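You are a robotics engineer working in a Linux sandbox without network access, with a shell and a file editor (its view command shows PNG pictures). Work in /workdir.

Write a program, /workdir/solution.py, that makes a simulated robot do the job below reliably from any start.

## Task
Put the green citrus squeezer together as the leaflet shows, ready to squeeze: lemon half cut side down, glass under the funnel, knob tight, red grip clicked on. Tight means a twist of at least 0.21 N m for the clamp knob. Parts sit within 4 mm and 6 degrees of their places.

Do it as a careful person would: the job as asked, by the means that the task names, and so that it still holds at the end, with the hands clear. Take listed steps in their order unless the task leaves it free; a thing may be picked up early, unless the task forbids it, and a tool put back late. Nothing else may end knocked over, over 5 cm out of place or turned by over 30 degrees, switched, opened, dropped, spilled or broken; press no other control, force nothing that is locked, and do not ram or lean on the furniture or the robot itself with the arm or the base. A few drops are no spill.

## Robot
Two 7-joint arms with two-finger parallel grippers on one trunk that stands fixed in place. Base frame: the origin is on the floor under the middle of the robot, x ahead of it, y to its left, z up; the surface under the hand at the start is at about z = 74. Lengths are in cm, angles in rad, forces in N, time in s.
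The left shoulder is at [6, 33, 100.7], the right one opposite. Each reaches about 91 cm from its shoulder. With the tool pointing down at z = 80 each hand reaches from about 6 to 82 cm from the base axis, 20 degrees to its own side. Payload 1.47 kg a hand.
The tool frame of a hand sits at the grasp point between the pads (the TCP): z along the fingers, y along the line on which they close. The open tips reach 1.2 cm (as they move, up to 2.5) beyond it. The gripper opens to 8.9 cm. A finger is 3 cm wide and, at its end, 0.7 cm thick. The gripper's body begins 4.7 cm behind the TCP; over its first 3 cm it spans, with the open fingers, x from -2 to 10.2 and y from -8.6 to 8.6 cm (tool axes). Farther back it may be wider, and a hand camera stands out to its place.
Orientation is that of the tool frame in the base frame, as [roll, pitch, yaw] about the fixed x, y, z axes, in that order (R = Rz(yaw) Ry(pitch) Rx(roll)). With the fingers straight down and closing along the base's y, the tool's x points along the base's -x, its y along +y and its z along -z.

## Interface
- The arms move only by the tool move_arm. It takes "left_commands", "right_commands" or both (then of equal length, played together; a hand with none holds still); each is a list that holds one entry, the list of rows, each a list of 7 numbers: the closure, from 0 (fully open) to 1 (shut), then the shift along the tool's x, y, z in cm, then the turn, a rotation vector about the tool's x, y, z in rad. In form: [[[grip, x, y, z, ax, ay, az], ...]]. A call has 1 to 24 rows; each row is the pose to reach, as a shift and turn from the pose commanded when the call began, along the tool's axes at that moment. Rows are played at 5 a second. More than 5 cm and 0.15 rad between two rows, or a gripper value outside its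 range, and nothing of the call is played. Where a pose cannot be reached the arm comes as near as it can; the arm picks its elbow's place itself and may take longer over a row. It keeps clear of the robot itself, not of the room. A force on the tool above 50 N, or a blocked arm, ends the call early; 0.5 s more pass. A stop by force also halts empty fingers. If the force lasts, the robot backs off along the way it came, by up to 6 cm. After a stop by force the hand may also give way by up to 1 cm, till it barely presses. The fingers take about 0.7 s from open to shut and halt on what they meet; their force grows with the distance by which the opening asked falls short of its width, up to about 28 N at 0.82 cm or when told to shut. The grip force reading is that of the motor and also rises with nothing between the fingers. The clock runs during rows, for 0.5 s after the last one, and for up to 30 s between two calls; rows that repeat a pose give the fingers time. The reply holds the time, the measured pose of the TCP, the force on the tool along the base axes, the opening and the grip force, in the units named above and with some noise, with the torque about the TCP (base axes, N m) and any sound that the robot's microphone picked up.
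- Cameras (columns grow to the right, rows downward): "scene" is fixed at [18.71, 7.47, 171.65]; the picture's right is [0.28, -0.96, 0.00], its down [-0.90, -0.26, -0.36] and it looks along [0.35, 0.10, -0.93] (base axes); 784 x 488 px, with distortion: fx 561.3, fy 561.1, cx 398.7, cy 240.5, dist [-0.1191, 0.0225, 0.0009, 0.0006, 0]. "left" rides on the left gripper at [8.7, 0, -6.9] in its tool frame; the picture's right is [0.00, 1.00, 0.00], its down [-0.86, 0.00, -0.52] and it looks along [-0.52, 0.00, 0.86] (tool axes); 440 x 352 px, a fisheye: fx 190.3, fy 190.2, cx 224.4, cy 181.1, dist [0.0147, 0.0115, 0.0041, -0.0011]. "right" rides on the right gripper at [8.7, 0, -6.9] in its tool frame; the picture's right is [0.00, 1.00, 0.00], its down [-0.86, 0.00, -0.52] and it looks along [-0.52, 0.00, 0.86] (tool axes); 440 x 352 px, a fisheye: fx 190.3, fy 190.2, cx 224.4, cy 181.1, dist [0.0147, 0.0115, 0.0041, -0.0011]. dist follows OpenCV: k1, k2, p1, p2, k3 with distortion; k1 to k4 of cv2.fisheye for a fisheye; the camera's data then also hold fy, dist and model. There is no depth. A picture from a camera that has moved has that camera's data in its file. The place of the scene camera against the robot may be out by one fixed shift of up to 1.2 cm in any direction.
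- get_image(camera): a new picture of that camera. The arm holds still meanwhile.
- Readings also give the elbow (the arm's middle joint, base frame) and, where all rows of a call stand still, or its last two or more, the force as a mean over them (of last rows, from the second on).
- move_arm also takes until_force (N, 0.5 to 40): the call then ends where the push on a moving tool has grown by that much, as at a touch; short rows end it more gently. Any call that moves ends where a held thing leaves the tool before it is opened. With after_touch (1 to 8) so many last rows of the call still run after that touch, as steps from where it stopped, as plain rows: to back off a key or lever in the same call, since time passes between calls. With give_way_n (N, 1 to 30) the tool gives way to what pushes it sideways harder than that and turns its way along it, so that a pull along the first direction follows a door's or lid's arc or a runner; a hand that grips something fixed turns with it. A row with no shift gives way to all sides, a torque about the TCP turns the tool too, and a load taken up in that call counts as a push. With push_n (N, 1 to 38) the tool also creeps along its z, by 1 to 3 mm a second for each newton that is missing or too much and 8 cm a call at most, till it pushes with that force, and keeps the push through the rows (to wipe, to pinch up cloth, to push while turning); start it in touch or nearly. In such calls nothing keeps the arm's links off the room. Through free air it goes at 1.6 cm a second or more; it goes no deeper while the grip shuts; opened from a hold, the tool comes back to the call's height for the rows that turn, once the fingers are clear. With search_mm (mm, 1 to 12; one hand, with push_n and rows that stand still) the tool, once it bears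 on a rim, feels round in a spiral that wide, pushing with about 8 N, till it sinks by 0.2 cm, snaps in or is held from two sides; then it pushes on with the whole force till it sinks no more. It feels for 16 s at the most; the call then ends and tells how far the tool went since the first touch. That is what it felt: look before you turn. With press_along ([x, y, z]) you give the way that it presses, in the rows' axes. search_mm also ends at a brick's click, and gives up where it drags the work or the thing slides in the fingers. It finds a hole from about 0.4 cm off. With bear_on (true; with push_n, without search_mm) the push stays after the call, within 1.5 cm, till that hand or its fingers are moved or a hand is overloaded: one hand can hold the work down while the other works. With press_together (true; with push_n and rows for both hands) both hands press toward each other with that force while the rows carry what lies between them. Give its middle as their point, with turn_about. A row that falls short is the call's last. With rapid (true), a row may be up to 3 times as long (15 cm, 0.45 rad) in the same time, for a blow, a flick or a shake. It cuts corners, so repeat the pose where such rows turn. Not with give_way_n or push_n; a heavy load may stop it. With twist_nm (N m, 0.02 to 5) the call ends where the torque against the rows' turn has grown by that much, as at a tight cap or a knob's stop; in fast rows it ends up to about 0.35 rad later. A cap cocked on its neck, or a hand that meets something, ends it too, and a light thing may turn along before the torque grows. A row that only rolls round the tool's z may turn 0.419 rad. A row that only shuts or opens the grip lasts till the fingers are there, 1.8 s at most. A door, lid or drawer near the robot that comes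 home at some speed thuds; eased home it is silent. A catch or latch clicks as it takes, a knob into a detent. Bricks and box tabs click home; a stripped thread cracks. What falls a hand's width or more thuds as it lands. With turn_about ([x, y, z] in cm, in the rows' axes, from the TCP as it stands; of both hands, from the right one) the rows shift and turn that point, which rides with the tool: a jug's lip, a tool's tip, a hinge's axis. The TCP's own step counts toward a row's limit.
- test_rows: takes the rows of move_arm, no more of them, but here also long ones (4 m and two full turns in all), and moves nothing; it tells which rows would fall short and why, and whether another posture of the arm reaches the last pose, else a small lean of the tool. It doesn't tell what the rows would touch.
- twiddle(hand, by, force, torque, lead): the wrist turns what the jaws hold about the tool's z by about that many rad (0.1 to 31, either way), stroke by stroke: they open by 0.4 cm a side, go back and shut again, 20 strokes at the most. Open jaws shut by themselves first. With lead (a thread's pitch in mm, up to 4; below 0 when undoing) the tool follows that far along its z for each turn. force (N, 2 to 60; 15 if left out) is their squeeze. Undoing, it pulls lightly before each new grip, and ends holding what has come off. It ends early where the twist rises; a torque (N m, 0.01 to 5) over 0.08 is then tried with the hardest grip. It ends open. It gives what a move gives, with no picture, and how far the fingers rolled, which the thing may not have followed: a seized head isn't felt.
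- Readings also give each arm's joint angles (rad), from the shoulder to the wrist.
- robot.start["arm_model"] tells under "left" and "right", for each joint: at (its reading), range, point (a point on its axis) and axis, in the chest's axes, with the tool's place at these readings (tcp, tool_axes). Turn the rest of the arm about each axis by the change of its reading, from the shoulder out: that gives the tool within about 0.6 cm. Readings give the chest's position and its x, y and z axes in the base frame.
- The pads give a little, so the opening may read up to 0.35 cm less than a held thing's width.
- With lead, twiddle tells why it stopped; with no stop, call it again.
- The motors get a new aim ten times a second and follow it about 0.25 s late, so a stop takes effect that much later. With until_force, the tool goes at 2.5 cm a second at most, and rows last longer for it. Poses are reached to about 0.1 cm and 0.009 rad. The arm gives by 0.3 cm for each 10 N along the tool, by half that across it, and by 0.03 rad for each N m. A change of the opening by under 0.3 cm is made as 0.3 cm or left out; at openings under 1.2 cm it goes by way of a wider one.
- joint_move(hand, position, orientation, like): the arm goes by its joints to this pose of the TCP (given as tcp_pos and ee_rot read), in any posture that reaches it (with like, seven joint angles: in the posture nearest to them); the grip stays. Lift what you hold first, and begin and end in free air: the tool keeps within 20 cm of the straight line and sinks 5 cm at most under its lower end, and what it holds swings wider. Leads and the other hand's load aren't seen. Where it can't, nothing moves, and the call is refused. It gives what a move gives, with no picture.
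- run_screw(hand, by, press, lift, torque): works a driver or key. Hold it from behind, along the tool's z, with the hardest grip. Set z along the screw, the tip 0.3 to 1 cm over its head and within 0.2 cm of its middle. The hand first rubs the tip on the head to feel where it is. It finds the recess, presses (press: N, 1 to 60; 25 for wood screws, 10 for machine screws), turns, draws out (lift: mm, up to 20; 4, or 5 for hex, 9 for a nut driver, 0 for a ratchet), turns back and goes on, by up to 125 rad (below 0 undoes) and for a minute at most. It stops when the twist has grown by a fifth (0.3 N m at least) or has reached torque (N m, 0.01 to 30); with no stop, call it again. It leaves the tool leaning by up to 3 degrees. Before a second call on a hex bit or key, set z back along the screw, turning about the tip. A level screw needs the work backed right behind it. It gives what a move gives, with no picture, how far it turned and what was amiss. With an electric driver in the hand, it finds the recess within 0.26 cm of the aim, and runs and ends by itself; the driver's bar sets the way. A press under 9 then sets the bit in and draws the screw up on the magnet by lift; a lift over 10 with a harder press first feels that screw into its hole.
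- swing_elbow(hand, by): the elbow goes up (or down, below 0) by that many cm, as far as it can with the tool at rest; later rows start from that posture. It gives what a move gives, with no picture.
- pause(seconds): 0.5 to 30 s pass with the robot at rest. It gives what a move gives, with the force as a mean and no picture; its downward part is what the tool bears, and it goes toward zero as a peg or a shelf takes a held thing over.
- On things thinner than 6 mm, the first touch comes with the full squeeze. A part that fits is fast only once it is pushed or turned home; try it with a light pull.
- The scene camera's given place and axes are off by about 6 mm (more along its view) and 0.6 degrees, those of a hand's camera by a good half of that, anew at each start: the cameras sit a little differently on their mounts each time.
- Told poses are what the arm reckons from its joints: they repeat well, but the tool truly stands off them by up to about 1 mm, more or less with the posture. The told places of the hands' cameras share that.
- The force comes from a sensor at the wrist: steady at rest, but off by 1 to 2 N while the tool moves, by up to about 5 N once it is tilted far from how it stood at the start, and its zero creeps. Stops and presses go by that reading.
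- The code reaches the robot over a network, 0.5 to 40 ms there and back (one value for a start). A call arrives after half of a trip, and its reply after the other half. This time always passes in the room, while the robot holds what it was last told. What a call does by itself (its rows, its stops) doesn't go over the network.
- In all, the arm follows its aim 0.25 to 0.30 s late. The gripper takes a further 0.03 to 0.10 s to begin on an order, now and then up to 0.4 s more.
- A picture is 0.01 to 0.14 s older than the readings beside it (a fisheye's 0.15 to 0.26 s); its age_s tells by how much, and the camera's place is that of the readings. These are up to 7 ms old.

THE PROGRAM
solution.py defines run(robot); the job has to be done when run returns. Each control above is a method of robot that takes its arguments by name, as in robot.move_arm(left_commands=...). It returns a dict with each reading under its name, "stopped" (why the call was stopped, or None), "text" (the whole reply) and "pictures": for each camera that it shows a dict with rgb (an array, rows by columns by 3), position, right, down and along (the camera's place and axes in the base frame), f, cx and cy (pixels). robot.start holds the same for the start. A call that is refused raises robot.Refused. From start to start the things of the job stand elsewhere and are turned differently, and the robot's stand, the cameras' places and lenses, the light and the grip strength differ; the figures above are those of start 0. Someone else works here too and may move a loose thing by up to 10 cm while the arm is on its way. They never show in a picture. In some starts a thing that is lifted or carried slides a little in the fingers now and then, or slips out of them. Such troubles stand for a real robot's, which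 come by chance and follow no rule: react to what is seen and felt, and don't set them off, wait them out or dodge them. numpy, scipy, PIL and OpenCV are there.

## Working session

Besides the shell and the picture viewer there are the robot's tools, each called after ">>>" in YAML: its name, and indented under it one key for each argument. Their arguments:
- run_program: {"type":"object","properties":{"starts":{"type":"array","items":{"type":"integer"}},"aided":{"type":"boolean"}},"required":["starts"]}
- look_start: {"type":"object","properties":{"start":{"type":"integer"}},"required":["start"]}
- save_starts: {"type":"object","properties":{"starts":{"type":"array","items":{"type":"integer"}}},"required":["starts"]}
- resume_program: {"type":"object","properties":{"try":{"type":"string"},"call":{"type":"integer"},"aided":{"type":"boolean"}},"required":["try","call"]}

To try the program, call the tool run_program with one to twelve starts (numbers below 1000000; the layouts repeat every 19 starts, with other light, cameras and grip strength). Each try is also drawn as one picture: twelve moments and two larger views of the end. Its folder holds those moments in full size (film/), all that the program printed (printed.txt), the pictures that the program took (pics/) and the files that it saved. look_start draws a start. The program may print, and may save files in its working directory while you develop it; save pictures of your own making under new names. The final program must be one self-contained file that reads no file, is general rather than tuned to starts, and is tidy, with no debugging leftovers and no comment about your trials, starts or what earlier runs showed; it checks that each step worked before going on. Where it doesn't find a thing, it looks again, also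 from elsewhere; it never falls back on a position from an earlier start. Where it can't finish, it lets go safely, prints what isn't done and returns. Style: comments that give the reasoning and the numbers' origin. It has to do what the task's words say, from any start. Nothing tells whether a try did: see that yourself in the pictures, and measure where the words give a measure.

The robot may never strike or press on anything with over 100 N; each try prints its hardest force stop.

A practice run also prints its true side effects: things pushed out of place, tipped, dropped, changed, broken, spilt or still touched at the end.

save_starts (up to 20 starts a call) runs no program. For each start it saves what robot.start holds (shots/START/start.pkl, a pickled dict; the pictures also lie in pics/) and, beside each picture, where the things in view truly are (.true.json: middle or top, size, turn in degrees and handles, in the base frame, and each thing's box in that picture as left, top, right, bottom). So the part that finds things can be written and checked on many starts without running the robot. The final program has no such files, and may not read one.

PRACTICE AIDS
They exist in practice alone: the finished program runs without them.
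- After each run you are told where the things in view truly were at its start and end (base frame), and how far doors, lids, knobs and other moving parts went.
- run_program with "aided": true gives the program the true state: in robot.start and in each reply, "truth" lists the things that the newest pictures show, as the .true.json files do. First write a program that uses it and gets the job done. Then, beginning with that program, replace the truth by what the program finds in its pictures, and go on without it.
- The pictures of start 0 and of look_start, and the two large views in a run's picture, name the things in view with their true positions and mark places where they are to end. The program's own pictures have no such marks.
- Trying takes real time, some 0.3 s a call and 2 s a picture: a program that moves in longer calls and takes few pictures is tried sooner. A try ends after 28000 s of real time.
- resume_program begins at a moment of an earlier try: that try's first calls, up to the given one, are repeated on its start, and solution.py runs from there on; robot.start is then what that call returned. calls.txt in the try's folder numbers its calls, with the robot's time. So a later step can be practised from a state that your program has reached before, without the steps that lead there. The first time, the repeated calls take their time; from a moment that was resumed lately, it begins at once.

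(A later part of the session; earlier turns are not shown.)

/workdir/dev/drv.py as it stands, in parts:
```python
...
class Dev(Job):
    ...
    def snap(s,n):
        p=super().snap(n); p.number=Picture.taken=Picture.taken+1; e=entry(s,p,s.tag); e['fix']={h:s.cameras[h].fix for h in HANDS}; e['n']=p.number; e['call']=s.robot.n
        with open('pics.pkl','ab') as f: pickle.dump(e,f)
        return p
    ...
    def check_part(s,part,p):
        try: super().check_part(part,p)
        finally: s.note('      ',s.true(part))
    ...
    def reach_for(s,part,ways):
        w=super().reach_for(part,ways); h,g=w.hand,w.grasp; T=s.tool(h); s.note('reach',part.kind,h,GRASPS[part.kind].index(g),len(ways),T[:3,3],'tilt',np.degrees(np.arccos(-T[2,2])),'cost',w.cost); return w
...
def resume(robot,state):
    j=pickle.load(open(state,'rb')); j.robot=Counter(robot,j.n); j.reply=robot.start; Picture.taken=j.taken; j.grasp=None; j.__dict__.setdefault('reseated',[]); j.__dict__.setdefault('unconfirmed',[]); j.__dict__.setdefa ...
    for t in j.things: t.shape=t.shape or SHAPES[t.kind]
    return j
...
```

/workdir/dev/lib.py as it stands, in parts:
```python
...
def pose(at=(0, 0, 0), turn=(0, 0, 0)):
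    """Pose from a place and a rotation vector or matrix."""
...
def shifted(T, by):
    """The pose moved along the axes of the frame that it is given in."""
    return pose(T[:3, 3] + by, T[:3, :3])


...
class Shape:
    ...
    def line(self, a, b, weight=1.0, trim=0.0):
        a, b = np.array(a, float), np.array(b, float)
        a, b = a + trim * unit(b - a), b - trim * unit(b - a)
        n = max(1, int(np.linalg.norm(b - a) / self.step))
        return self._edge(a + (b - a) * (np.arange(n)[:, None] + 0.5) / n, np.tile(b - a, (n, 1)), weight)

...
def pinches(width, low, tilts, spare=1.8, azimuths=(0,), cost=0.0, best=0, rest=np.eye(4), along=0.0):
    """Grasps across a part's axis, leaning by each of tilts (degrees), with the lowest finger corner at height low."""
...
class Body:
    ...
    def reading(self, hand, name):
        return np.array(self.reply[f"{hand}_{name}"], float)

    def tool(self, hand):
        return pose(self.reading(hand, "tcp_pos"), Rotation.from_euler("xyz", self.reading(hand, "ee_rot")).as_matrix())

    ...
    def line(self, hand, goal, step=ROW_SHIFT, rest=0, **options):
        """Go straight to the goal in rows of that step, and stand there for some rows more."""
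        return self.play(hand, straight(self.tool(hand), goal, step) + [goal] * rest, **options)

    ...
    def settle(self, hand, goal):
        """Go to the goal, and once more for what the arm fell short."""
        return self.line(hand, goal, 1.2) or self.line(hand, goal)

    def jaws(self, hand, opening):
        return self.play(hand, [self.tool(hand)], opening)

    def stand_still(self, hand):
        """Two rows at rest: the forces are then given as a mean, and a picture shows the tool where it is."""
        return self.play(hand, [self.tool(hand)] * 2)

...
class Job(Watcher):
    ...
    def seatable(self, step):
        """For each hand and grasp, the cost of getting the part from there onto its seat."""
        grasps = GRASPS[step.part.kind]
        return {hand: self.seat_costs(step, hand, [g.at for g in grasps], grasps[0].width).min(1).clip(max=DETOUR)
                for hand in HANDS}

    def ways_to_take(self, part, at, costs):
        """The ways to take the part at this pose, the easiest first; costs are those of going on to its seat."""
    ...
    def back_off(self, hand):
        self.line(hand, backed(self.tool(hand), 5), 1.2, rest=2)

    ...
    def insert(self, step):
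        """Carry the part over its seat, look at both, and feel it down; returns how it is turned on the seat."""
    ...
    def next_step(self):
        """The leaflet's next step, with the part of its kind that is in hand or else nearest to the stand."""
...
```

```bash
cd /workdir && for r in runs/0{2[2-9],3[0-3],37,38}_*; do [ -f $r/notes.txt ] && awk -v r=${r#runs/} '/closed /{k=$5; c=$3} /held thing left/{print r,k,"OUT",$3-c} /SLID/{print r,k,"slid",$3-c}' $r/notes.txt; done | tr '\n' ';'; echo; grep -l "state 12" runs/0{2[2-9],3[0-3],37,38}_*/notes.txt | wc -l; cat runs/0{2[2-9],3[0-3],37,38}_*/notes.txt | grep "closed " | awk '{print $5}' | sort | uniq -c | tr '\n' ' '
```

```text
025_start0 lemon OUT 1;025_start2 grip OUT 5;026_start38 glass OUT 2;026_start38 bracket slid 10;026_start38 lemon OUT 1;026_start41 strainer slid 15;026_start44 bracket slid 10;026_start45 funnel OUT 5;026_start47 lemon slid 2;028_start50 funnel slid 10;028_start50 grip slid 12;028_start54 strainer OUT 2;033_start59 lemon OUT 12;037_start81 lemon OUT 8;037_start82 bracket OUT 2;038_start85 dish slid 28;038_start85 lemon slid 13;038_start85 lemon OUT 14;038_start94 bracket slid 17;038_start94 lemon OUT 5;038_start98 lemon OUT 4;
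27
     40 bracket      53 dish      35 funnel      36 glass      28 grip      30 head      34 knob      37 lemon      27 rod      68 sleeve      36 strainer 
```

```bash
cd /workdir && for r in runs/0{2[6-9],3[0-3],37,38}_*; do [ -f $r/notes.txt ] && awk -v r=${r#runs/} '/reach lemon/{t=$0; sub(/.*tilt /,"",t); h=$6} /closed lemon/{printf "\n%s %s tilt %s gap %s F %s", r,h,substr(t,1,4),$6,$7; on=1; c=$3} on&&/ hold /{s=$0; sub(/.*\] \[/,"[",s); printf " | %d %s/%s %s",$3-c,$5,$6,s} on&&/held thing left/{printf " OUT %d",$3-c} /lowered|TROUBLE/{on=0}' $r/notes.txt; done; echo
```

```text
026_start38 left tilt 7.91 gap 4.37 F 22.00 OUT 1
026_start38 left tilt 8.09 gap 4.55 F 3.10 | 3 37.57/39.57 [0.02 0.00 -0.06] | 13 25.30/33.62 [0.05 -0.00 -0.12]
026_start39 right tilt 8.02 gap 4.56 F 2.60 | 3 35.23/41.58 [0.05 -0.00 -0.17] | 10 30.02/34.69 [0.03 -0.00 0.02]
026_start40 left tilt 8.42 gap 4.51 F 2.40 | 3 31.74/44.86 [0.02 -0.00 -0.09] | 12 20.49/19.06 [0.04 -0.00 0.01]
026_start41 left tilt 8.02 gap 4.52 F 2.70 | 3 36.48/36.96 [0.01 -0.00 -0.02] | 8 32.23/36.81 [0.05 -0.00 -0.01]
026_start42 right tilt 8.08 gap 4.53 F 2.80 | 3 27.49/40.24 [0.05 0.00 -0.13] | 8 25.33/30.03 [0.04 -0.00 -0.02]
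026_start43 right tilt 7.91 gap 4.52 F 2.80 | 3 24.78/35.17 [0.03 0.00 -0.22] | 8 29.06/30.50 [0.05 -0.00 -0.09]
026_start44 right tilt 8.20 gap 4.51 F 4.40 | 3 36.78/34.96 [0.04 0.00 -0.12] | 13 36.99/42.83 [0.03 0.00 0.01]
026_start46 right tilt 8.02 gap 4.49 F 2.40 | 3 31.54/39.29 [0.02 -0.00 -0.08] | 11 26.21/26.15 [0.04 0.00 -0.11]
026_start47 right tilt 8.14 gap 4.44 F 0.00 | 2 2.78/8.02 [0.08 0.00 0.50] | 10 6.38/7.86 [-0.04 0.00 -0.37]
028_start48 right tilt 7.79 gap 4.50 F 5.90 | 3 43.96/50.56 [-0.02 -0.00 -0.04] | 11 41.83/49.52 [0.02 -0.00 0.03]
028_start49 right tilt 7.91 gap 4.47 F 5.10 | 3 37.00/45.45 [-0.04 -0.00 -0.02] | 12 39.56/49.18 [0.02 -0.00 0.04]
028_start50 right tilt 7.91 gap 4.45 F 3.50 | 3 45.03/49.13 [-0.02 -0.00 -0.02] | 11 42.89/48.42 [0.01 0.00 0.04]
028_start51 left tilt 7.91 gap 4.47 F 4.20 | 3 44.16/52.13 [-0.01 0.00 -0.04] | 9 49.64/50.30 [0.01 -0.00 0.00]
028_start52 right tilt 8.14 gap 4.48 F 7.90 | 2 42.87/46.66 [-0.03 -0.00 -0.00] | 11 47.73/52.22 [-0.00 -0.00 0.04]
028_start53 right tilt 8.08 gap 4.49 F 5.00 | 3 48.16/52.72 [-0.01 -0.00 -0.03] | 10 50.74/53.94 [0.01 -0.00 0.01]
028_start55 right tilt 7.68 gap 4.48 F 6.50 | 2 45.24/49.85 [-0.03 0.00 0.01] | 19 42.98/51.16 [0.01 0.00 0.05]
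031_start54 right tilt 8.02 gap 4.45 F 6.50 | 3 30.20/40.83 [-0.04 -0.00 -0.04] | 11 34.74/46.69 [0.02 -0.00 0.07]
033_start58 right tilt 7.79 gap 4.48 F 5.70 | 3 36.35/49.77 [-0.02 -0.00 -0.06] | 13 38.40/49.37 [0.03 0.00 0.02]
033_start59 left tilt 7.79 gap 4.53 F 6.20 | 4 45.67/46.26 [-0.02 0.00 0.02] OUT 12
033_start59 left tilt 7.96 gap 4.67 F 11.80 | 3 6.74/8.38 [0.05 0.00 0.31] | 12 15.91/15.47 [0.00 0.00 -0.02]
033_start64 left tilt 8.31 gap 4.52 F 6.00 | 3 46.37/51.71 [-0.00 -0.00 0.02] | 11 41.33/52.94 [0.02 0.00 0.03]
037_start79 left tilt 8.08 gap 4.44 F 4.40 | 3 46.80/48.58 [-0.03 0.00 0.01] | 8 44.88/48.89 [0.02 0.00 0.03]
037_start80 right tilt 8.02 gap 4.52 F 8.40 | 3 39.97/43.72 [-0.01 0.00 0.02] | 8 33.82/44.11 [0.02 -0.00 0.06]
037_start81 right tilt 8.02 gap 4.48 F 5.70 | 3 41.82/49.24 [-0.02 -0.00 -0.03] OUT 8
037_start82 left tilt 8.31 gap 4.45 F 5.30 | 3 44.47/48.82 [-0.03 0.01 0.03] | 8 49.50/52.97 [0.01 0.00 0.02]
037_start83 left tilt 8.03 gap 4.46 F 8.30 | 3 39.97/48.47 [-0.01 0.00 0.04] | 11 37.47/48.57 [0.02 -0.00 0.04]
038_start84 right tilt 0.27 gap 4.56 F 8.80 | 3 40.67/46.38 [-0.01 0.00 0.06] | 11 45.36/53.23 [0.02 -0.00 0.04]
038_start85 right tilt 0.36 gap 4.52 F 8.50 | 2 41.80/47.72 [-0.02 0.00 0.04] | 13 5.92/45.73 [0.04 -0.00 0.39] OUT 14
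038_start87 right tilt 11.9 gap 4.47 F 4.70 | 3 47.42/48.47 [-0.01 0.00 0.02] | 8 45.34/56.33 [0.04 0.00 -0.06]
038_start91 right tilt 8.14 gap 4.52 F 6.10 | 3 36.83/47.71 [-0.02 -0.00 -0.06] | 10 40.94/49.69 [0.03 -0.00 0.03]
038_start94 right tilt 7.91 gap 4.48 F 6.40 | 3 41.35/46.27 [-0.03 -0.00 -0.01] OUT 5
038_start94 right tilt 7.79 gap 4.45 F 5.70 | 2 39.87/46.42 [-0.03 -0.00 -0.01] | 9 45.03/49.92 [0.02 0.00 0.02]
038_start98 left tilt 8.19 gap 4.49 F 5.50 | 3 44.35/48.59 [-0.03 -0.00 0.00] OUT 4
038_start98 left tilt 8.19 gap 4.49 F 5.50 | 2 44.90/47.71 [-0.03 0.00 0.00] | 16 45.95/50.45 [0.02 0.00 0.02]
```

```bash
cd /workdir && grep "== state 6 " runs/038_start94/notes.txt; cat > solution.py <<'EOF'
import os
os.environ['OMP_NUM_THREADS']=os.environ['OPENBLAS_NUM_THREADS']='1'
import sys; sys.path.insert(0,'/workdir/dev')
from drv import *
def run(robot):
    j=resume(robot,'/workdir/runs/038_start94/state_6.pkl'); step=j.next_step(); p=step.part
    w=j.reach_for(p,j.ways_to_take(p,p.pose,j.seatable(step))); h=w.hand
    j.check_part(p,j.snap(h))
    for low,tilt in ((0.8,0),(0.5,0),(0.3,0),(0.12,0),(0.0,0),(0.12,8),(0.12,24),(0.12,-24),(0.5,8)):
        g=pinches(4.7,low,(tilt,),2.5)[0]
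        goal=p.pose@w.turn@g.at
        j.line(h,shifted(goal,0.8*EZ),1.2); j.settle(h,goal); out=[]
        for o in (5.3,4.95,4.6,4.3):
            j.jaws(h,o); j.stand_still(h); out.append('%.2f/%.1f'%(j.gap(h),j.reading(h,'gripper_force')))
            if j.reading(h,'gripper_force')>5: break
        print(low,tilt,*out,'Fz',j.reading(h,'contact_force')[2],'dz %.2f'%(j.tool(h)[2,3]-goal[2,3]))
        j.jaws(h,6.5)
    j.back_off(h)
EOF
```

```text
 263 p61     604 == state 6 call 263 cpu 47
```

```bash
cd /workdir; cat solution.py | head -80; wc -l src/*; cat src/55_grasps.py
```

```text
import os
os.environ['OMP_NUM_THREADS']=os.environ['OPENBLAS_NUM_THREADS']='1'
import sys; sys.path.insert(0,'/workdir/dev')
from drv import *
def run(robot):
    j=resume(robot,'/workdir/runs/038_start94/state_6.pkl'); step=j.next_step(); p=step.part
    w=j.reach_for(p,j.ways_to_take(p,p.pose,j.seatable(step))); h=w.hand
    j.check_part(p,j.snap(h))
    for low,tilt in ((0.8,0),(0.5,0),(0.3,0),(0.12,0),(0.0,0),(0.12,8),(0.12,24),(0.12,-24),(0.5,8)):
        g=pinches(4.7,low,(tilt,),2.5)[0]
        goal=p.pose@w.turn@g.at
        j.line(h,shifted(goal,0.8*EZ),1.2); j.settle(h,goal); out=[]
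        for o in (5.3,4.95,4.6,4.3):
            j.jaws(h,o); j.stand_still(h); out.append('%.2f/%.1f'%(j.gap(h),j.reading(h,'gripper_force')))
            if j.reading(h,'gripper_force')>5: break
        print(low,tilt,*out,'Fz',j.reading(h,'contact_force')[2],'dz %.2f'%(j.tool(h)[2,3]-goal[2,3]))
        j.jaws(h,6.5)
    j.back_off(h)
    83 src/10_geom.py
   184 src/20_shape.py
   231 src/30_parts.py
   256 src/40_vision.py
   346 src/45_top.py
   210 src/50_arm.py
   169 src/55_grasps.py
    99 src/60_body.py
   120 src/80_mover.py
   250 src/85_watcher.py
   569 src/90_job.py
  2517 total


# ---------------------------------------------------------------- grasps

DETOUR = 50  # what it costs to put a part down and take it anew: more than any way without that


class Grasp:
    """A tool pose in the frame of a part that rests so, its width there, the spare opening, and the grasp's cost."""

    def __init__(self, rest, at, width, spare, cost):
        self.up, self.at, self.width, self.cost = rest[2, :3], inv(rest) @ at, width, cost
        self.opening = min(FULL_GAP, width + spare)


def pinches(width, low, tilts, spare=1.8, azimuths=(0,), cost=0.0, best=0, rest=np.eye(4), along=0.0):
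    """Grasps across a part's axis, leaning by each of tilts (degrees), with the lowest finger corner at height low."""
    found = []
    for azimuth, degrees in product(azimuths, tilts):
        tilt = np.radians(degrees)
        R = pointing(azimuth, tilt)
        # A leaning finger is set forward, so that its low corner comes near the part's axis.
        tip = np.r_[apply(rest, along * EZ)[:2], low + FINGER_HALF_WIDTH * abs(np.sin(tilt))]
        tcp = tip + heading(azimuth) * 0.8 * np.sin(tilt) - R[:, 2] * tip_reach(width)
        found.append(Grasp(rest, pose(tcp, R), width, spare, cost + abs(degrees - best) / 30))
    return found


def rescues(kind, width, along):
    """Grasps that stand a fallen part up again: the nearer they come from its top, the more they can turn it."""
    found = []
    for rest in FALLEN[kind]:
        low = max(0.3, apply(rest, along * EZ)[2] - 1.3)
        found += pinches(width, low, (-60, -50, -36, 0, 26, 38), 1.8, BOTH, rest=rest, along=along)
    for grasp in found:
        grasp.cost = DETOUR + 10 * angle_between(grasp.at[:3, 2], -EZ)
    return found


TILTS = (-60, -48, -36, -30, -24, -18, -12, 0, 8, 16, 24, 28, 32, 36, 40, 50)
EVEN_TILTS = (-54, -45, *range(-36, 37, 6))
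BOTH = (0, np.pi)
ROD_HOLD = 7.6  # on the long end; a rod that lies the other way round has its collar there
# Parts that go down the column are held so far from the side that the palm passes it:
# at 38 degrees with the camera on the low side, at 58 with the camera on the high side.
# The lemon is taken low, where it is steep; high only to get it out of the strainer again.
# The widths are those that the jaws read.
GRASPS = dict(
    dish=pinches(5.94, 0.35, TILTS, 2.2),
    glass=pinches(5.12, 3.7, TILTS, 2.2) + rescues("glass", 5.15, 3.7),
    sleeve=pinches(2.87, 1.9, (38, 42, 48, 24, 0, -24), best=38) + pinches(2.87, 1.9, (-58, -64), best=-58, cost=0.5)
    + rescues("sleeve", 2.87, 2.6),
    bracket=pinches(2.7, 0.15, (37, 40, 24, 12, 0, -12, -24, -36, -48), azimuths=BOTH, best=37)
    + pinches(2.7, 0.15, (-58,), azimuths=BOTH, best=-58, cost=0.5),
    funnel=pinches(7.02, 3.6, TILTS, 1.8) + rescues("funnel", 7.02, 4.1),
    strainer=pinches(6.23, 0.75, TILTS, 2.0),
    lemon=pinches(4.52, 0.5, TILTS, 2.5) + pinches(3.85, 1.55, (0, 12, 24), 2.0, cost=5) + rescues("lemon", 4.8, 0.2),
    head=pinches(2.7, 3.0, EVEN_TILTS, 1.4, BOTH),
    knob=pinches(3.1, 0.45, (0, 12, 24, 36), 2.0) + pinches(3.1, 0.45, (-12, -24, -36, -48), 2.0, cost=2)
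    + rescues("knob", 3.1, 1.0),
    rod=pinches(1.0, 0.12, EVEN_TILTS, 2.2, BOTH, rest=LYING["rod"], along=ROD_HOLD),
    grip=pinches(2.37, 0.3, EVEN_TILTS, 2.0, BOTH, rest=LYING["grip"], along=3.4))


def rod_skew(angle):
    """The turn of the lying rod about the upright through the place where it is held."""
    lying = LYING["rod"]
    return inv(lying) @ turned_about(lying, apply(lying, (0, 0, ROD_HOLD)), EZ * angle)


ROUND = [yawed(k * np.pi / 12) for k in range(24)]


def pick_turns(kind, at):
    """The turns that leave a part as it was where it lies, each with the wider opening that it needs."""
    if kind == "rod":  # too far off to be taken square, it is taken askew and swings into line as the jaws shut
        return [(rod_skew(a), 4 * abs(a)) for a in (0, -0.4, 0.4, -0.75, 0.75)]
    if on_end(at):
        turns = ROUND if kind in ROUND_KINDS else ROUND[::3] if kind == "knob" else ROUND[:1]
    else:
        turns = ROUND[:1] + [end_for_end("sleeve")] * (kind == "sleeve")
    return [(turn, 0) for turn in turns]


def puttings(kind):
    """How a part can be put down, the best way first: its pose as it is let go of, and as it then lies.

    Where the fingers stand out beyond the part, it falls the last cm. The lemon falls flat from up to 66 degrees.
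    """
    usual, *fallen = rests(kind)
    leaning = [turned_about(usual, 2.44 * EX, np.radians(52) * EY)] * (kind == "lemon")
    ways = [(at, usual) for at in [usual] + leaning] + [(at, at) for at in fallen]
    return [(shifted(put, height * EZ), lies) for put, lies in ways for height in (0.3, 1.2)]


def run_lengths(cycle):
    """For each entry of a closed ring of flags, how many set ones stand in an unbroken row with it."""
    labels = ndimage.label(np.tile(cycle, 3))[0]
    return np.bincount(labels)[labels][len(cycle):-len(cycle)] * cycle


SEAT_TURNS = dict(bracket=ROUND[:1], head=ROUND[:1])

# How far above its seat a part is when it begins to mate, and when the fingers can take it no farther:
# they don't fit into the strainer beside the lemon, and the knob stops on the first thread.
LEAD_IN = dict(dish=0.45, glass=1.3, funnel=3.4, strainer=0.8, lemon=1.5, knob=STUD_TOP - SHOULDER,
               rod=ROD_DEPTH, grip=GRIP_DEPTH)
STOP_SHORT = dict(lemon=1.1, strainer=0.1, knob=0.7, grip=0.2)
HOVER = 6.5  # from this far back the open fingers clear the part that they are to take


class Step:
    def __init__(self, part, host, place):
        self.part, self.host, self.place = part, host, place
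        self.lead = LEAD_IN.get(part.kind, STUD_TOP - place[2, 3])
        self.short = STOP_SHORT.get(part.kind, 0.0)
        self.turns = SEAT_TURNS.get(part.kind, ROUND)

    @property
    def seat(self):
        return self.host.pose @ self.place

    def tool_at(self, height, turn, hold):
        """The tool's pose with the part this far above its seat; hold is the tool's pose in the part's frame."""
        return self.seat @ turn @ pose((0, 0, height)) @ hold

    def stops(self, turn, hold):
        """Tool poses with the part in, let go of, half-way in and over its seat."""
        inserted = self.tool_at(self.short, turn, hold)
        return [inserted, backed(inserted, 3)] + [self.tool_at(f * (self.lead + 1.5), turn, hold) for f in (0.5, 1)]


def backed(T, by):
    return T @ pose((0, 0, -by))


def ease(arm, rest, stops, room, gap):
    """Cost of having the tool at each row's poses in turn: 0 with room to spare, inf where it can't be done."""
    stops = np.array(stops)
    cost = np.full(len(stops), np.inf)
    alive = np.flatnonzero(np.linalg.norm(apply_each(stops[:, 0], (0, 0, -15)) - arm.shoulder, axis=1) < 84)
    if not len(alive):
        return cost
    Q, error = arm.solve(stops[alive, 0], rest)
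    total = np.zeros(len(alive))
    for k in range(stops.shape[1]):
        if k:
            Q, error = arm.track(Q, stops[alive, k], 5)
        slack = arm.room(Q)
        keep = (error < 0.08) & (slack > 0.05)
        alive, Q, total, slack = alive[keep], Q[keep], total[keep], slack[keep]
        if not len(alive):
            return cost
        clear = room.clearance(*arm.balls(Q, gap))
        here = 3 * ((1 - np.minimum(slack / 0.6, 1)) ** 2 + (slack < 0.09) + (1 - np.minimum(clear / 1.2, 1)) ** 2)
        total = np.maximum(total, here + 0.04 * ((Q - rest)[:, :6] ** 2).sum(1))
        alive, Q, total = alive[clear > 0.05], Q[clear > 0.05], total[clear > 0.05]
        if not len(alive):
            return cost
    cost[alive] = total
    return cost


def apply_each(poses, point):
    return poses[:, :3, :3] @ np.array(point, float) + poses[:, :3, 3]


def pick_stops(tool):
    return [tool, backed(tool, HOVER), shifted(tool, 4 * EZ)]
```

>>> resume_program:
  try: "038_start94"
  call: 263

```text
start 94: the program ran to its end; ended at 714 s after 108 calls; force stops 0; side effects: none; picture: runs/039_start94/film.png
truly, at the start (base frame, cm): squeezer stand middle [63.2, 5.0, 85.8], turned -90.0 degrees; drip dish middle [49.5, 9.6, 74.7], turned 90.0 degrees; juice glass middle [72.0, 38.4, 76.8], turned 93.0 degrees; spacer sleeve middle [68.4, 19.0, 76.4], turned 2.0 degrees; spacer sleeve middle [51.2, -1.3, 76.4], turned 166.0 degrees; funnel bracket middle [77.5, 23.9, 74.9], turned -87.0 degrees; juice funnel middle [51.4, 42.5, 76.2], turned 174.0 degrees; round strainer middle [77.9, 2.7, 74.8], turned -79.0 degrees; small lemon half middle [54.9, -23.9, 75.7], turned 173.0 degrees; squeezer head middle [54.3, -12.6, 78.1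], turned 59.0 degrees; lever rod middle [81.4, -18.0, 74.7], turned 85.0 degrees; clamp knob middle [67.9, -7.8, 75.0], turned 104.0 degrees; lever grip middle [45.1, -0.7, 75.2], turned -14.0 degrees; crank knob middle [51.2, 50.5, 75.6], turned -90.0 degrees
truly, at the end (base frame, cm): squeezer stand middle [63.2, 5.0, 85.8], turned -90.0 degrees; drip dish middle [61.7, 5.0, 76.1], turned 89.0 degrees; juice glass middle [61.8, 4.9, 78.5], turned -42.0 degrees; spacer sleeve middle [68.4, 19.0, 76.4], turned 2.0 degrees; spacer sleeve middle [68.0, 5.1, 81.2], turned -179.0 degrees; funnel bracket middle [63.5, 5.0, 84.4], turned -90.0 degrees; juice funnel middle [61.8, 5.0, 84.2], turned 39.0 degrees; round strainer middle [61.7, 5.0, 86.6], turned -65.0 degrees; small lemon half middle [54.9, -24.0, 75.7], turned 173.0 degrees; squeezer head middle [54.3, -12.6, 78.1], turned 59.0 degrees; lever rod middle [81.4, -18.0, 74.7], turned 85.0 degrees; clamp knob middle [67.9, -7.8, 75.0], turned 104.0 degrees; lever grip middle [45.1, -0.7, 75.2], turned -14.0 degrees; crank knob middle [51.2, 50.5, 75.6], turned -90.0 degrees; mill paddle middle [50.2, 61.0, 78.7], turned -90.0 degrees; crown nut middle [60.2, 50.5, 74.8], turned -90.0 degrees
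0.8 0 5.29/0.0 4.96/0.1 4.56/0.0 4.48/4.1 Fz 0.2 dz -0.01
0.5 0 5.32/0.0 4.93/0.1 4.73/2.2 4.59/9.3 Fz 0.1 dz -0.07
0.3 0 5.29/0.1 5.01/0.0 4.76/3.4 4.65/12.1 Fz 0.1 dz -0.04
0.12 0 5.35/0.1 4.96/0.1 4.79/5.8 Fz 0.4 dz 0.00
0.0 0 5.32/0.3 4.96/0.2 4.84/6.4 Fz 0.5 dz 0.04
0.12 8 5.29/0.0 4.96/0.0 4.76/4.3 4.68/10.3 Fz 0.4 dz -0.02
0.12 24 5.29/0.0 5.01/0.1 4.68/2.1 4.56/9.4 Fz 0.1 dz -0.03
0.12 -24 5.29/0.1 5.01/0.0 4.59/0.5 4.48/7.0 Fz 0.6 dz 0.05
0.5 8 5.32/0.1 4.93/0.1 4.65/0.3 4.48/4.5 Fz 2.8 dz 0.05
```

```bash
cd /workdir; cat src/80_mover.py src/85_watcher.py
```

```text
# ---------------------------------------------------------------- getting about

def view_pose(target, distance, azimuth, tilt):
    """The tool pose whose camera sees the target 9 degrees above the picture's middle, clear of the fingers."""
    R = pointing(azimuth, tilt)
    along = R @ CAMERA_MOUNT[:3, :3] @ unit([0, -0.16, 1])
    return pose(target - along * distance - R @ CAMERA_MOUNT[:3, 3], R)


REST = np.array([0, -0.26, 0, 2.04, 0, 1.35, 0])  # elbow up, fingers down: the arms' posture at the start
CLEAR_HEIGHT = TABLE + 30  # a TCP this high passes over stand and leaflet


class Mover(Body):
    """Moves the hands round what is known to stand on the table."""

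    def __init__(self, robot):
        super().__init__(robot)
        self.things = []
        self.wall = 92.0  # the nearest that the room's wall is taken to be until the leaflet has been found
        self.parks = {h: [pose((36, 50 * side(h), TABLE + 34), pointing(a * side(h), 0)) for a in (-1, 2, -2, 3)]
                      for h in HANDS}
        self.rest = {h: self.arms[h].solve(self.parks[h][0][None], REST)[0][0] for h in HANDS}

    def load(self, hand):
        return next((t for t in self.things if t.carrier == hand), None)

    def room(self, hand, without=None, parked=False):
        """The obstacles for one arm, with the other one where it is or where it parks."""
        points = [apply(t.pose, t.shape.skin) for t in self.things if t is not without and t.carrier is None]
        arm = self.arms[other(hand)].whole(self.rest[other(hand)], 8) if parked else self.whole_arm(other(hand))
        return Room(np.vstack([np.zeros((1, 3))] + points), self.wall, arm, self.arms[hand].shoulder)

    def route_to(self, hand, goal, tail, room, gap):
        return plan_route(self.arms[hand], self.joints(hand), self.tool(hand), goal, room, gap, self.load(hand), tail)

    def drive(self, hand, path, room, opening=None, rest=0):
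        """Play a planned path, at half speed where the hand is near a thing or low enough to meet an unseen one."""
        arm, gap, load = self.arms[hand], self.gap(hand), self.load(hand)
        joints, _, clear = follow(arm, self.joints(hand)[None], [path], room, gap, load)
        middles, radii, _ = arm.balls(joints[0], gap, load)
        slow = (clear[0] < 2.5) | ((middles[..., 2] - radii).min(1) < TABLE + 10)
        rows = [T for a, b, gently in zip([self.tool(hand)] + path, path, slow)
                for T in straight(a, b, 1.6 if gently else 4, 0.08 if gently else 0.14)]
        return self.play(hand, rows + rows[-1:] * rest, opening)

    def travel(self, hand, goals, tail=lambda goal: (), opening=None, rest=2):
        """Go to the first of the goals to which a way is found, if need be by way of the parking place."""
        gap = max(self.gap(hand), opening or 0)
        for detour in (False, True):
            if detour:
                self.park(hand, afresh=True)
            room = self.room(hand)
            for goal in goals:
                path = self.route_to(hand, goal, tail(goal), room, gap)
                if path is not None:
                    if self.drive(hand, path, room, opening, rest):
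                        self.give_way(hand)
                        raise Stuck(f"the {hand} hand met something on its way")
                    return goal
        raise NoWay(f"no way for the {hand} hand")

    def give_way(self, hand):
        """After an unforeseen touch: 3 cm along the push, and upward."""
        force = self.reading(hand, "contact_force")
        self.line(hand, shifted(self.tool(hand), 2 * unit(force) * (np.linalg.norm(force) > 4) + EZ), 0.8)

    def park(self, hand, afresh=False):
        """Take a hand out of the other's way; afresh also undoes what the elbow has drifted."""
        if np.linalg.norm(self.tool(hand)[:3, 3] - self.parks[hand][0][:3, 3]) > 1:
            for _ in range(3):
                room = self.room(hand)
                paths = (self.route_to(hand, goal, (), room, self.gap(hand)) for goal in self.parks[hand])
                path = next((p for p in paths if p is not None), None)
                if path is None:
                    self.feel(hand, 3 * EZ - 3 * self.tool(hand)[:3, 2])  # out of the corner that it is in
                elif self.drive(hand, path, room):
                    self.give_way(hand)
                else:
                    break
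            else:
                raise Stuck(f"the {hand} hand can't leave the table")
        drift = np.abs(self.joints(hand) - self.rest[hand])[:6].max()
        if drift > (0.3 if afresh else 0.7):
            goal = self.parks[hand][0]
            try:
                self.do("joint_move", hand=hand, position=goal[:3, 3].tolist(), like=self.rest[hand].tolist(),
                        orientation=Rotation.from_matrix(goal[:3, :3]).as_euler("xyz").tolist())
            except NoWay:
                pass  # the posture that the arm has will do

    def radial(self, hand, point):
        x, y = np.asarray(point)[:2] - self.arms[hand].shoulder[:2]
        return np.arctan2(y, x)

    def views(self, hand, target, distance, azimuth, tilt, margin=2.0):
        """Poses for a look at the target that the arm can take, the nearest to the wished one first."""
        arm, room = self.arms[hand], self.room(hand, parked=True)
        options = np.array(list(product((0, 4, 9), np.arange(-6, 7) * 0.25, (0, -0.2, 0.2, -0.4, 0.4))))
        poses = np.array([view_pose(target, distance + d, azimuth + a, tilt + t) for d, a, t in options])
        Q, error = arm.solve(poses, self.rest[hand])
        cost = np.abs(options) @ (0.15, 1.5, 2) + 2 * (1 - np.minimum(arm.room(Q) / 0.5, 1)) ** 2
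        fit = np.flatnonzero((error < 0.1) & (arm.room(Q) > 0.15))
        if len(fit):
            fit = fit[room.clearance(*arm.balls(Q[fit], FULL_GAP, self.load(hand))) > margin]
        return list(poses[fit[np.argsort(cost[fit])][:4]])

    def look(self, hand, target, distance, azimuth, tilt, margin=2.0):
        """A picture of the target from about there, in a list; none where the arm can't get there."""
        goals = self.views(hand, target, distance, azimuth, tilt, margin)
        if not goals:
            return []
        self.park(other(hand))
        try:
            self.travel(hand, goals)
        except Stuck:
            return []
        return [self.snap(hand)]


# ---------------------------------------------------------------- keeping track

class Moved(Stuck):
    """Things aren't where they were thought to be."""

    def __init__(self, things):
        super().__init__(" and ".join(f"the {t.kind}" for t in things) + " not where expected")
        self.things = things


class Nudged(Stuck):
    """The stand is a few mm from where it was measured."""


class Watcher(Mover):
    """Finds the things of the job and keeps track of them."""

    def __init__(self, robot):
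        super().__init__(robot)
        self.stand = self.others = self.top = None
        self.fitted = []
        self.jolted = False  # the stand may have been nudged since it was measured
        self.vain_searches = 0  # after each, the views are taken from elsewhere

    def snap(self, name):
        picture = super().snap(name)
        picture.loads = [Thing(t.kind, t.pose, t.carrier) for t in self.things if t.carrier]
        return picture

    def overviews(self, turn=0.0):
        """Four views from above all that stands on the table; between them they show the arms' whole reach."""
        for hand, (x, y, azimuth) in product(HANDS, ((52, 32, -0.7), (56, 6, -1.0))):
            target = np.array([x, y * side(hand), TABLE])
            for picture in self.look(hand, target, 41, self.radial(hand, target) + (azimuth + turn) * side(hand), 0):
                yield TopView(picture)

    def hand_for(self, point):
        """The hand on that side, unless it is full."""
        hand = HANDS[int(point[1] < 5)]
        return other(hand) if self.load(hand) else hand

    def closer_views(self, points, distance=23, turn=0.0):
        """Two views of each group of these points."""
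        points = np.array(points)
        while len(points):
            near = np.linalg.norm(points[:, None, :2] - points[:, :2], axis=2) < 15
            group = near[near.sum(1).argmax()]
            target = np.r_[(points[group].min(0) + points[group].max(0))[:2] / 2, TABLE + 1]
            points, hand = points[~group], self.hand_for(target)
            for azimuth in (0.5 + turn, 1.8 + turn):
                for picture in self.look(hand, target, distance, self.radial(hand, target) + azimuth * side(hand), 0):
                    yield TopView(picture)

    def survey(self):
        """Find stand and leaflet from above, learn on the stand how the cameras sit, then find the parts."""
        for hand in HANDS:
            self.line(hand, shifted(self.tool(hand), max(0, CLEAR_HEIGHT + 4 - self.tool(hand)[2, 3]) * EZ))
        for turn in (0.0, 0.0, 1.6, -1.2):
            try:
                overviews, closer = self.find_landmarks(turn), self.learn_mounts()
                views = [TopView(view.picture) for view in overviews] + closer  # laid out anew with the true mounts
                break
            except Stuck as trouble:
                self.note("TROUBLE", str(trouble))
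                self.rise()
        else:
            raise Stuck("the stand wasn't found")
        for leaflet in (t for t in self.things if t.kind == "leaflet"):
            measure(on_table(leaflet, 0.7, 0.02), [v.picture for v in views], [self.stand])
        self.things += self.find([kind for kind, _, _ in STEPS], views)
        self.see_clutter(views)
        self.top = table_top(views)

    def rise(self):
        """Take the hands up over everything, feeling their way, as what stands near them isn't known."""
        for hand in HANDS:
            if self.tool(hand)[2, 3] < CLEAR_HEIGHT - 1:
                self.feel(hand, (CLEAR_HEIGHT - self.tool(hand)[2, 3]) * unit(EZ - 0.3 * self.tool(hand)[:3, 2]), force=6)

    def find_landmarks(self, turn):
        unseen = Shape(1, 3).block(rectangle(30, 100, -50, 70), 0, 25, weight=0)
        self.things = [Thing("other", pose((0, 0, TABLE)), shape=unseen)]
        for hand in HANDS:
            self.park(hand, afresh=True)
        views = list(self.overviews(turn))
        self.stand, leaflet = views and find_stand(views), views and find_leaflet(views)
        if not self.stand or not leaflet:
            raise Stuck("stand and leaflet aren't both in sight")
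        for view in views:
            self.expect_stand(view.picture)
        self.things, self.others = [self.stand, leaflet], None
        self.wall = leaflet.pose[0, 3] + 17  # its strut needs that much table behind it
        self.see_clutter(views)
        return views

    def expect_stand(self, picture):
        """Before the mounts are known a picture may show the stand 1.5 cm off; beyond that it has been moved."""
        stand = Thing("stand", self.stand.pose)
        if measure(on_table(stand, 0.8, 0.04), [picture], []) < 0.3 and support(stand, [picture], [])[1] > 60:
            raise Moved([self.stand])

    @property
    def known(self):
        return [t for t in self.things if t is not self.others]

    def see_clutter(self, views):
        self.things, self.others = self.known, clutter(views, self.known)
        self.things.append(self.others)

    def learn_mounts(self):
        """Each camera looks at the stand from four sides."""
        pictures, target = [], apply(self.stand.pose, (2.5, 0, 9))
        for hand, (azimuth, tilt) in product(HANDS[::-1], ((-1.5, 0), (-0.5, 0.5), (0.5, 0.1), (1.5, 0.5))):
            for picture in self.look(hand, target, 25, self.radial(hand, target) + azimuth * side(hand), tilt, 2.5):
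                self.expect_stand(picture)
                pictures.append(picture)
        for camera in self.cameras.values():
            camera.fix = np.eye(4)
        calibrate([on_table(self.stand, 1, 0.05)] + [open_fingers(hand) for hand in HANDS], pictures, [self.stand],
                  list(self.cameras.values()), 0.6)
        agreeing = [p.camera.name for p in pictures if support(self.stand, [p], [])[0] > 0.42]
        self.note("calibrated", np.array([support(self.stand, [p], [])[0] for p in pictures]))
        if len(agreeing) < len(pictures) or min(map(agreeing.count, HANDS)) < 2:
            raise Stuck("the views of the stand don't agree")
        return [TopView(picture) for picture in pictures]

    def find(self, kinds, views, dropped=False):
        """Find parts in the views; go closer where they show a find dimly, or a spot that may be a missing part."""
        def dim(place):
            return max(view.worth(place, view.seen) for view in views) < 4.5

        sure, left, visited = [], list(kinds), [np.zeros(3)]
        for _ in range(4):
            scores = find_parts(left, views, self.known + sure, dropped)
            found, places = sure + list(scores), [part.middle for part in scores]
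            if len(found) < len(kinds):
                places += [spot.middle for spot in spots(views, self.known + found) if spot.radius < 12]
            places = [p for p in places if dim(p) and np.linalg.norm(p - visited, axis=1).min() > 6]
            if not places:
                break
            for part in (part for part, score in scores.items() if score > 0.4 and not dim(part.middle)):
                sure.append(part)
                left.remove(part.kind)
            views += self.closer_views(places)
            visited += places
        for part in found:
            if part.kind == "grip" or (part.kind == "knob" and dropped):
                face(part, [v.picture for v in views], self.known + found)
        return found

    def search(self, lost):
        """Find things anew: round where they were, then all over the table, then once more from other sides.

        What isn't found is kept as clutter only; returns whether all were found.
        """
        if self.stand in lost:
            self.search_stand(nearby=False)
        lost = [t for t in lost if t is not self.stand]
        self.things = [t for t in self.things if t not in lost]
        places, views, turn = [t.middle for t in lost], [], wrap(0.6 * self.vain_searches, 2.2)
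        for more in (self.closer_views(places, 30, turn), self.overviews(turn), self.closer_views(places, 25, turn - 1.6),
                     self.overviews(turn + 1.6)):
            views += more if lost else ()
            for found in self.find([t.kind for t in lost], views, dropped=True) if lost and views else ():
                thing = min((t for t in lost if t.kind == found.kind), key=lambda t: np.linalg.norm(t.middle - found.middle))
                thing.pose = found.pose
                lost.remove(thing)
                self.things.append(thing)
                skin = self.others.shape.skin
                self.others.shape.skin = skin[np.linalg.norm((skin - thing.middle)[:, :2], axis=1) > thing.shape.ball[1] + 1]
        if lost and views:
            self.vain_searches += 1
            self.see_clutter(views)
        return not lost

    def search_stand(self, nearby=True):
        """Measure the stand anew: from three sides where it stood, or else from high above."""
        if nearby:
            seen = self.built()
            pictures, doubt = self.inspect(self.stand, 25, (-1.2, 0, 1.2)), on_table(seen, 0.4, 0.04)
            score = measure(doubt, pictures, self.loose)
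            self.note("restand", len(pictures), score, doubt.x[[0, 1, 5]])
            if score > 0.5:
                return self.move_stand(seen.pose)
        self.rise()
        reach = Shape(1, 2).lathe([(11, 0), (11, 24)], weight=0)  # all that the column may now stand in
        self.things.append(Thing("other", self.stand.pose, shape=reach))
        try:
            for turn in (0.0, -1.6, 1.2):
                stand = find_stand(list(self.closer_views([self.stand.middle], 41, turn)), self.built().shape)
                if stand:
                    self.move_stand(stand.pose)
                    self.jolted = True
                    return
        finally:
            self.things.pop()
        raise Stuck("the stand is nowhere to be seen")

    def built(self):
        """The stand with what the fitted parts hide of it."""
        parts = [(t.shape, inv(self.stand.pose) @ t.pose) for t in self.fitted]
        return Thing("stand", self.stand.pose, shape=self.stand.shape.covered_by(parts))

    @property
    def loose(self):
        return [t for t in self.known if t is not self.stand and t not in self.fitted]

    def move_stand(self, to):
        change, self.jolted = to @ inv(self.stand.pose), False
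        for thing in [self.stand] + self.fitted:
            thing.pose = change @ thing.pose

    def check_stand(self, picture):
        """One picture measures the stand to about 2 mm: enough to tell that it has been moved or nudged."""
        seen = Thing("stand", self.stand.pose)
        doubt = Unknown(seen, (0.3, 0.3, 0.02, 0, 0, 0.03), pose(seen.pose[:3, 3]))
        others = [t for t in self.things if t is not self.stand]
        score, (before, outline) = measure(doubt, [picture], others), support(self.stand, [picture], others)
        self.note("stand", before, score, outline, doubt.x[[0, 1, 5]])
        if outline > 60 and score < 0.35:
            raise Moved([self.stand])
        if outline > 60 and before < 0.6 * score and np.linalg.norm(doubt.x * (1, 1, 0, 0, 0, 6)) > 0.35:
            self.jolted = True
            raise Nudged("the stand has been nudged")

    def check_loose(self, picture, but):
        """Anything loose near the hand that the picture should show, and doesn't, may now stand in its way."""
        gone = []
        for thing in self.loose + [self.stand]:
            if np.linalg.norm((thing.middle - but.middle)[:2]) < 22 and thing is not but and thing.kind != "leaflet":
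                score, outline = support(thing, [picture], self.things, 1.5)
                self.note("  near", thing.kind, score, outline)
                gone += [thing] * bool(outline > 40 and score < 0.2)
        if gone:
            raise Moved(gone)

    def note(self, *what):
        pass

    def inspect(self, thing, distance=20, azimuths=(-0.8, 0.8)):
        """Pictures of a thing from several sides, taken by the hand that is free and nearer."""
        target = thing.middle
        hands = sorted(HANDS, key=lambda h: (bool(self.load(h)), np.linalg.norm(self.tool(h)[:3, 3] - target)))
        pictures = []
        for hand, azimuth in product(hands, azimuths):
            if len(pictures) < len(azimuths):
                pictures += self.look(hand, target, distance, self.radial(hand, target) + azimuth * side(hand), 0.5)
        return pictures
```

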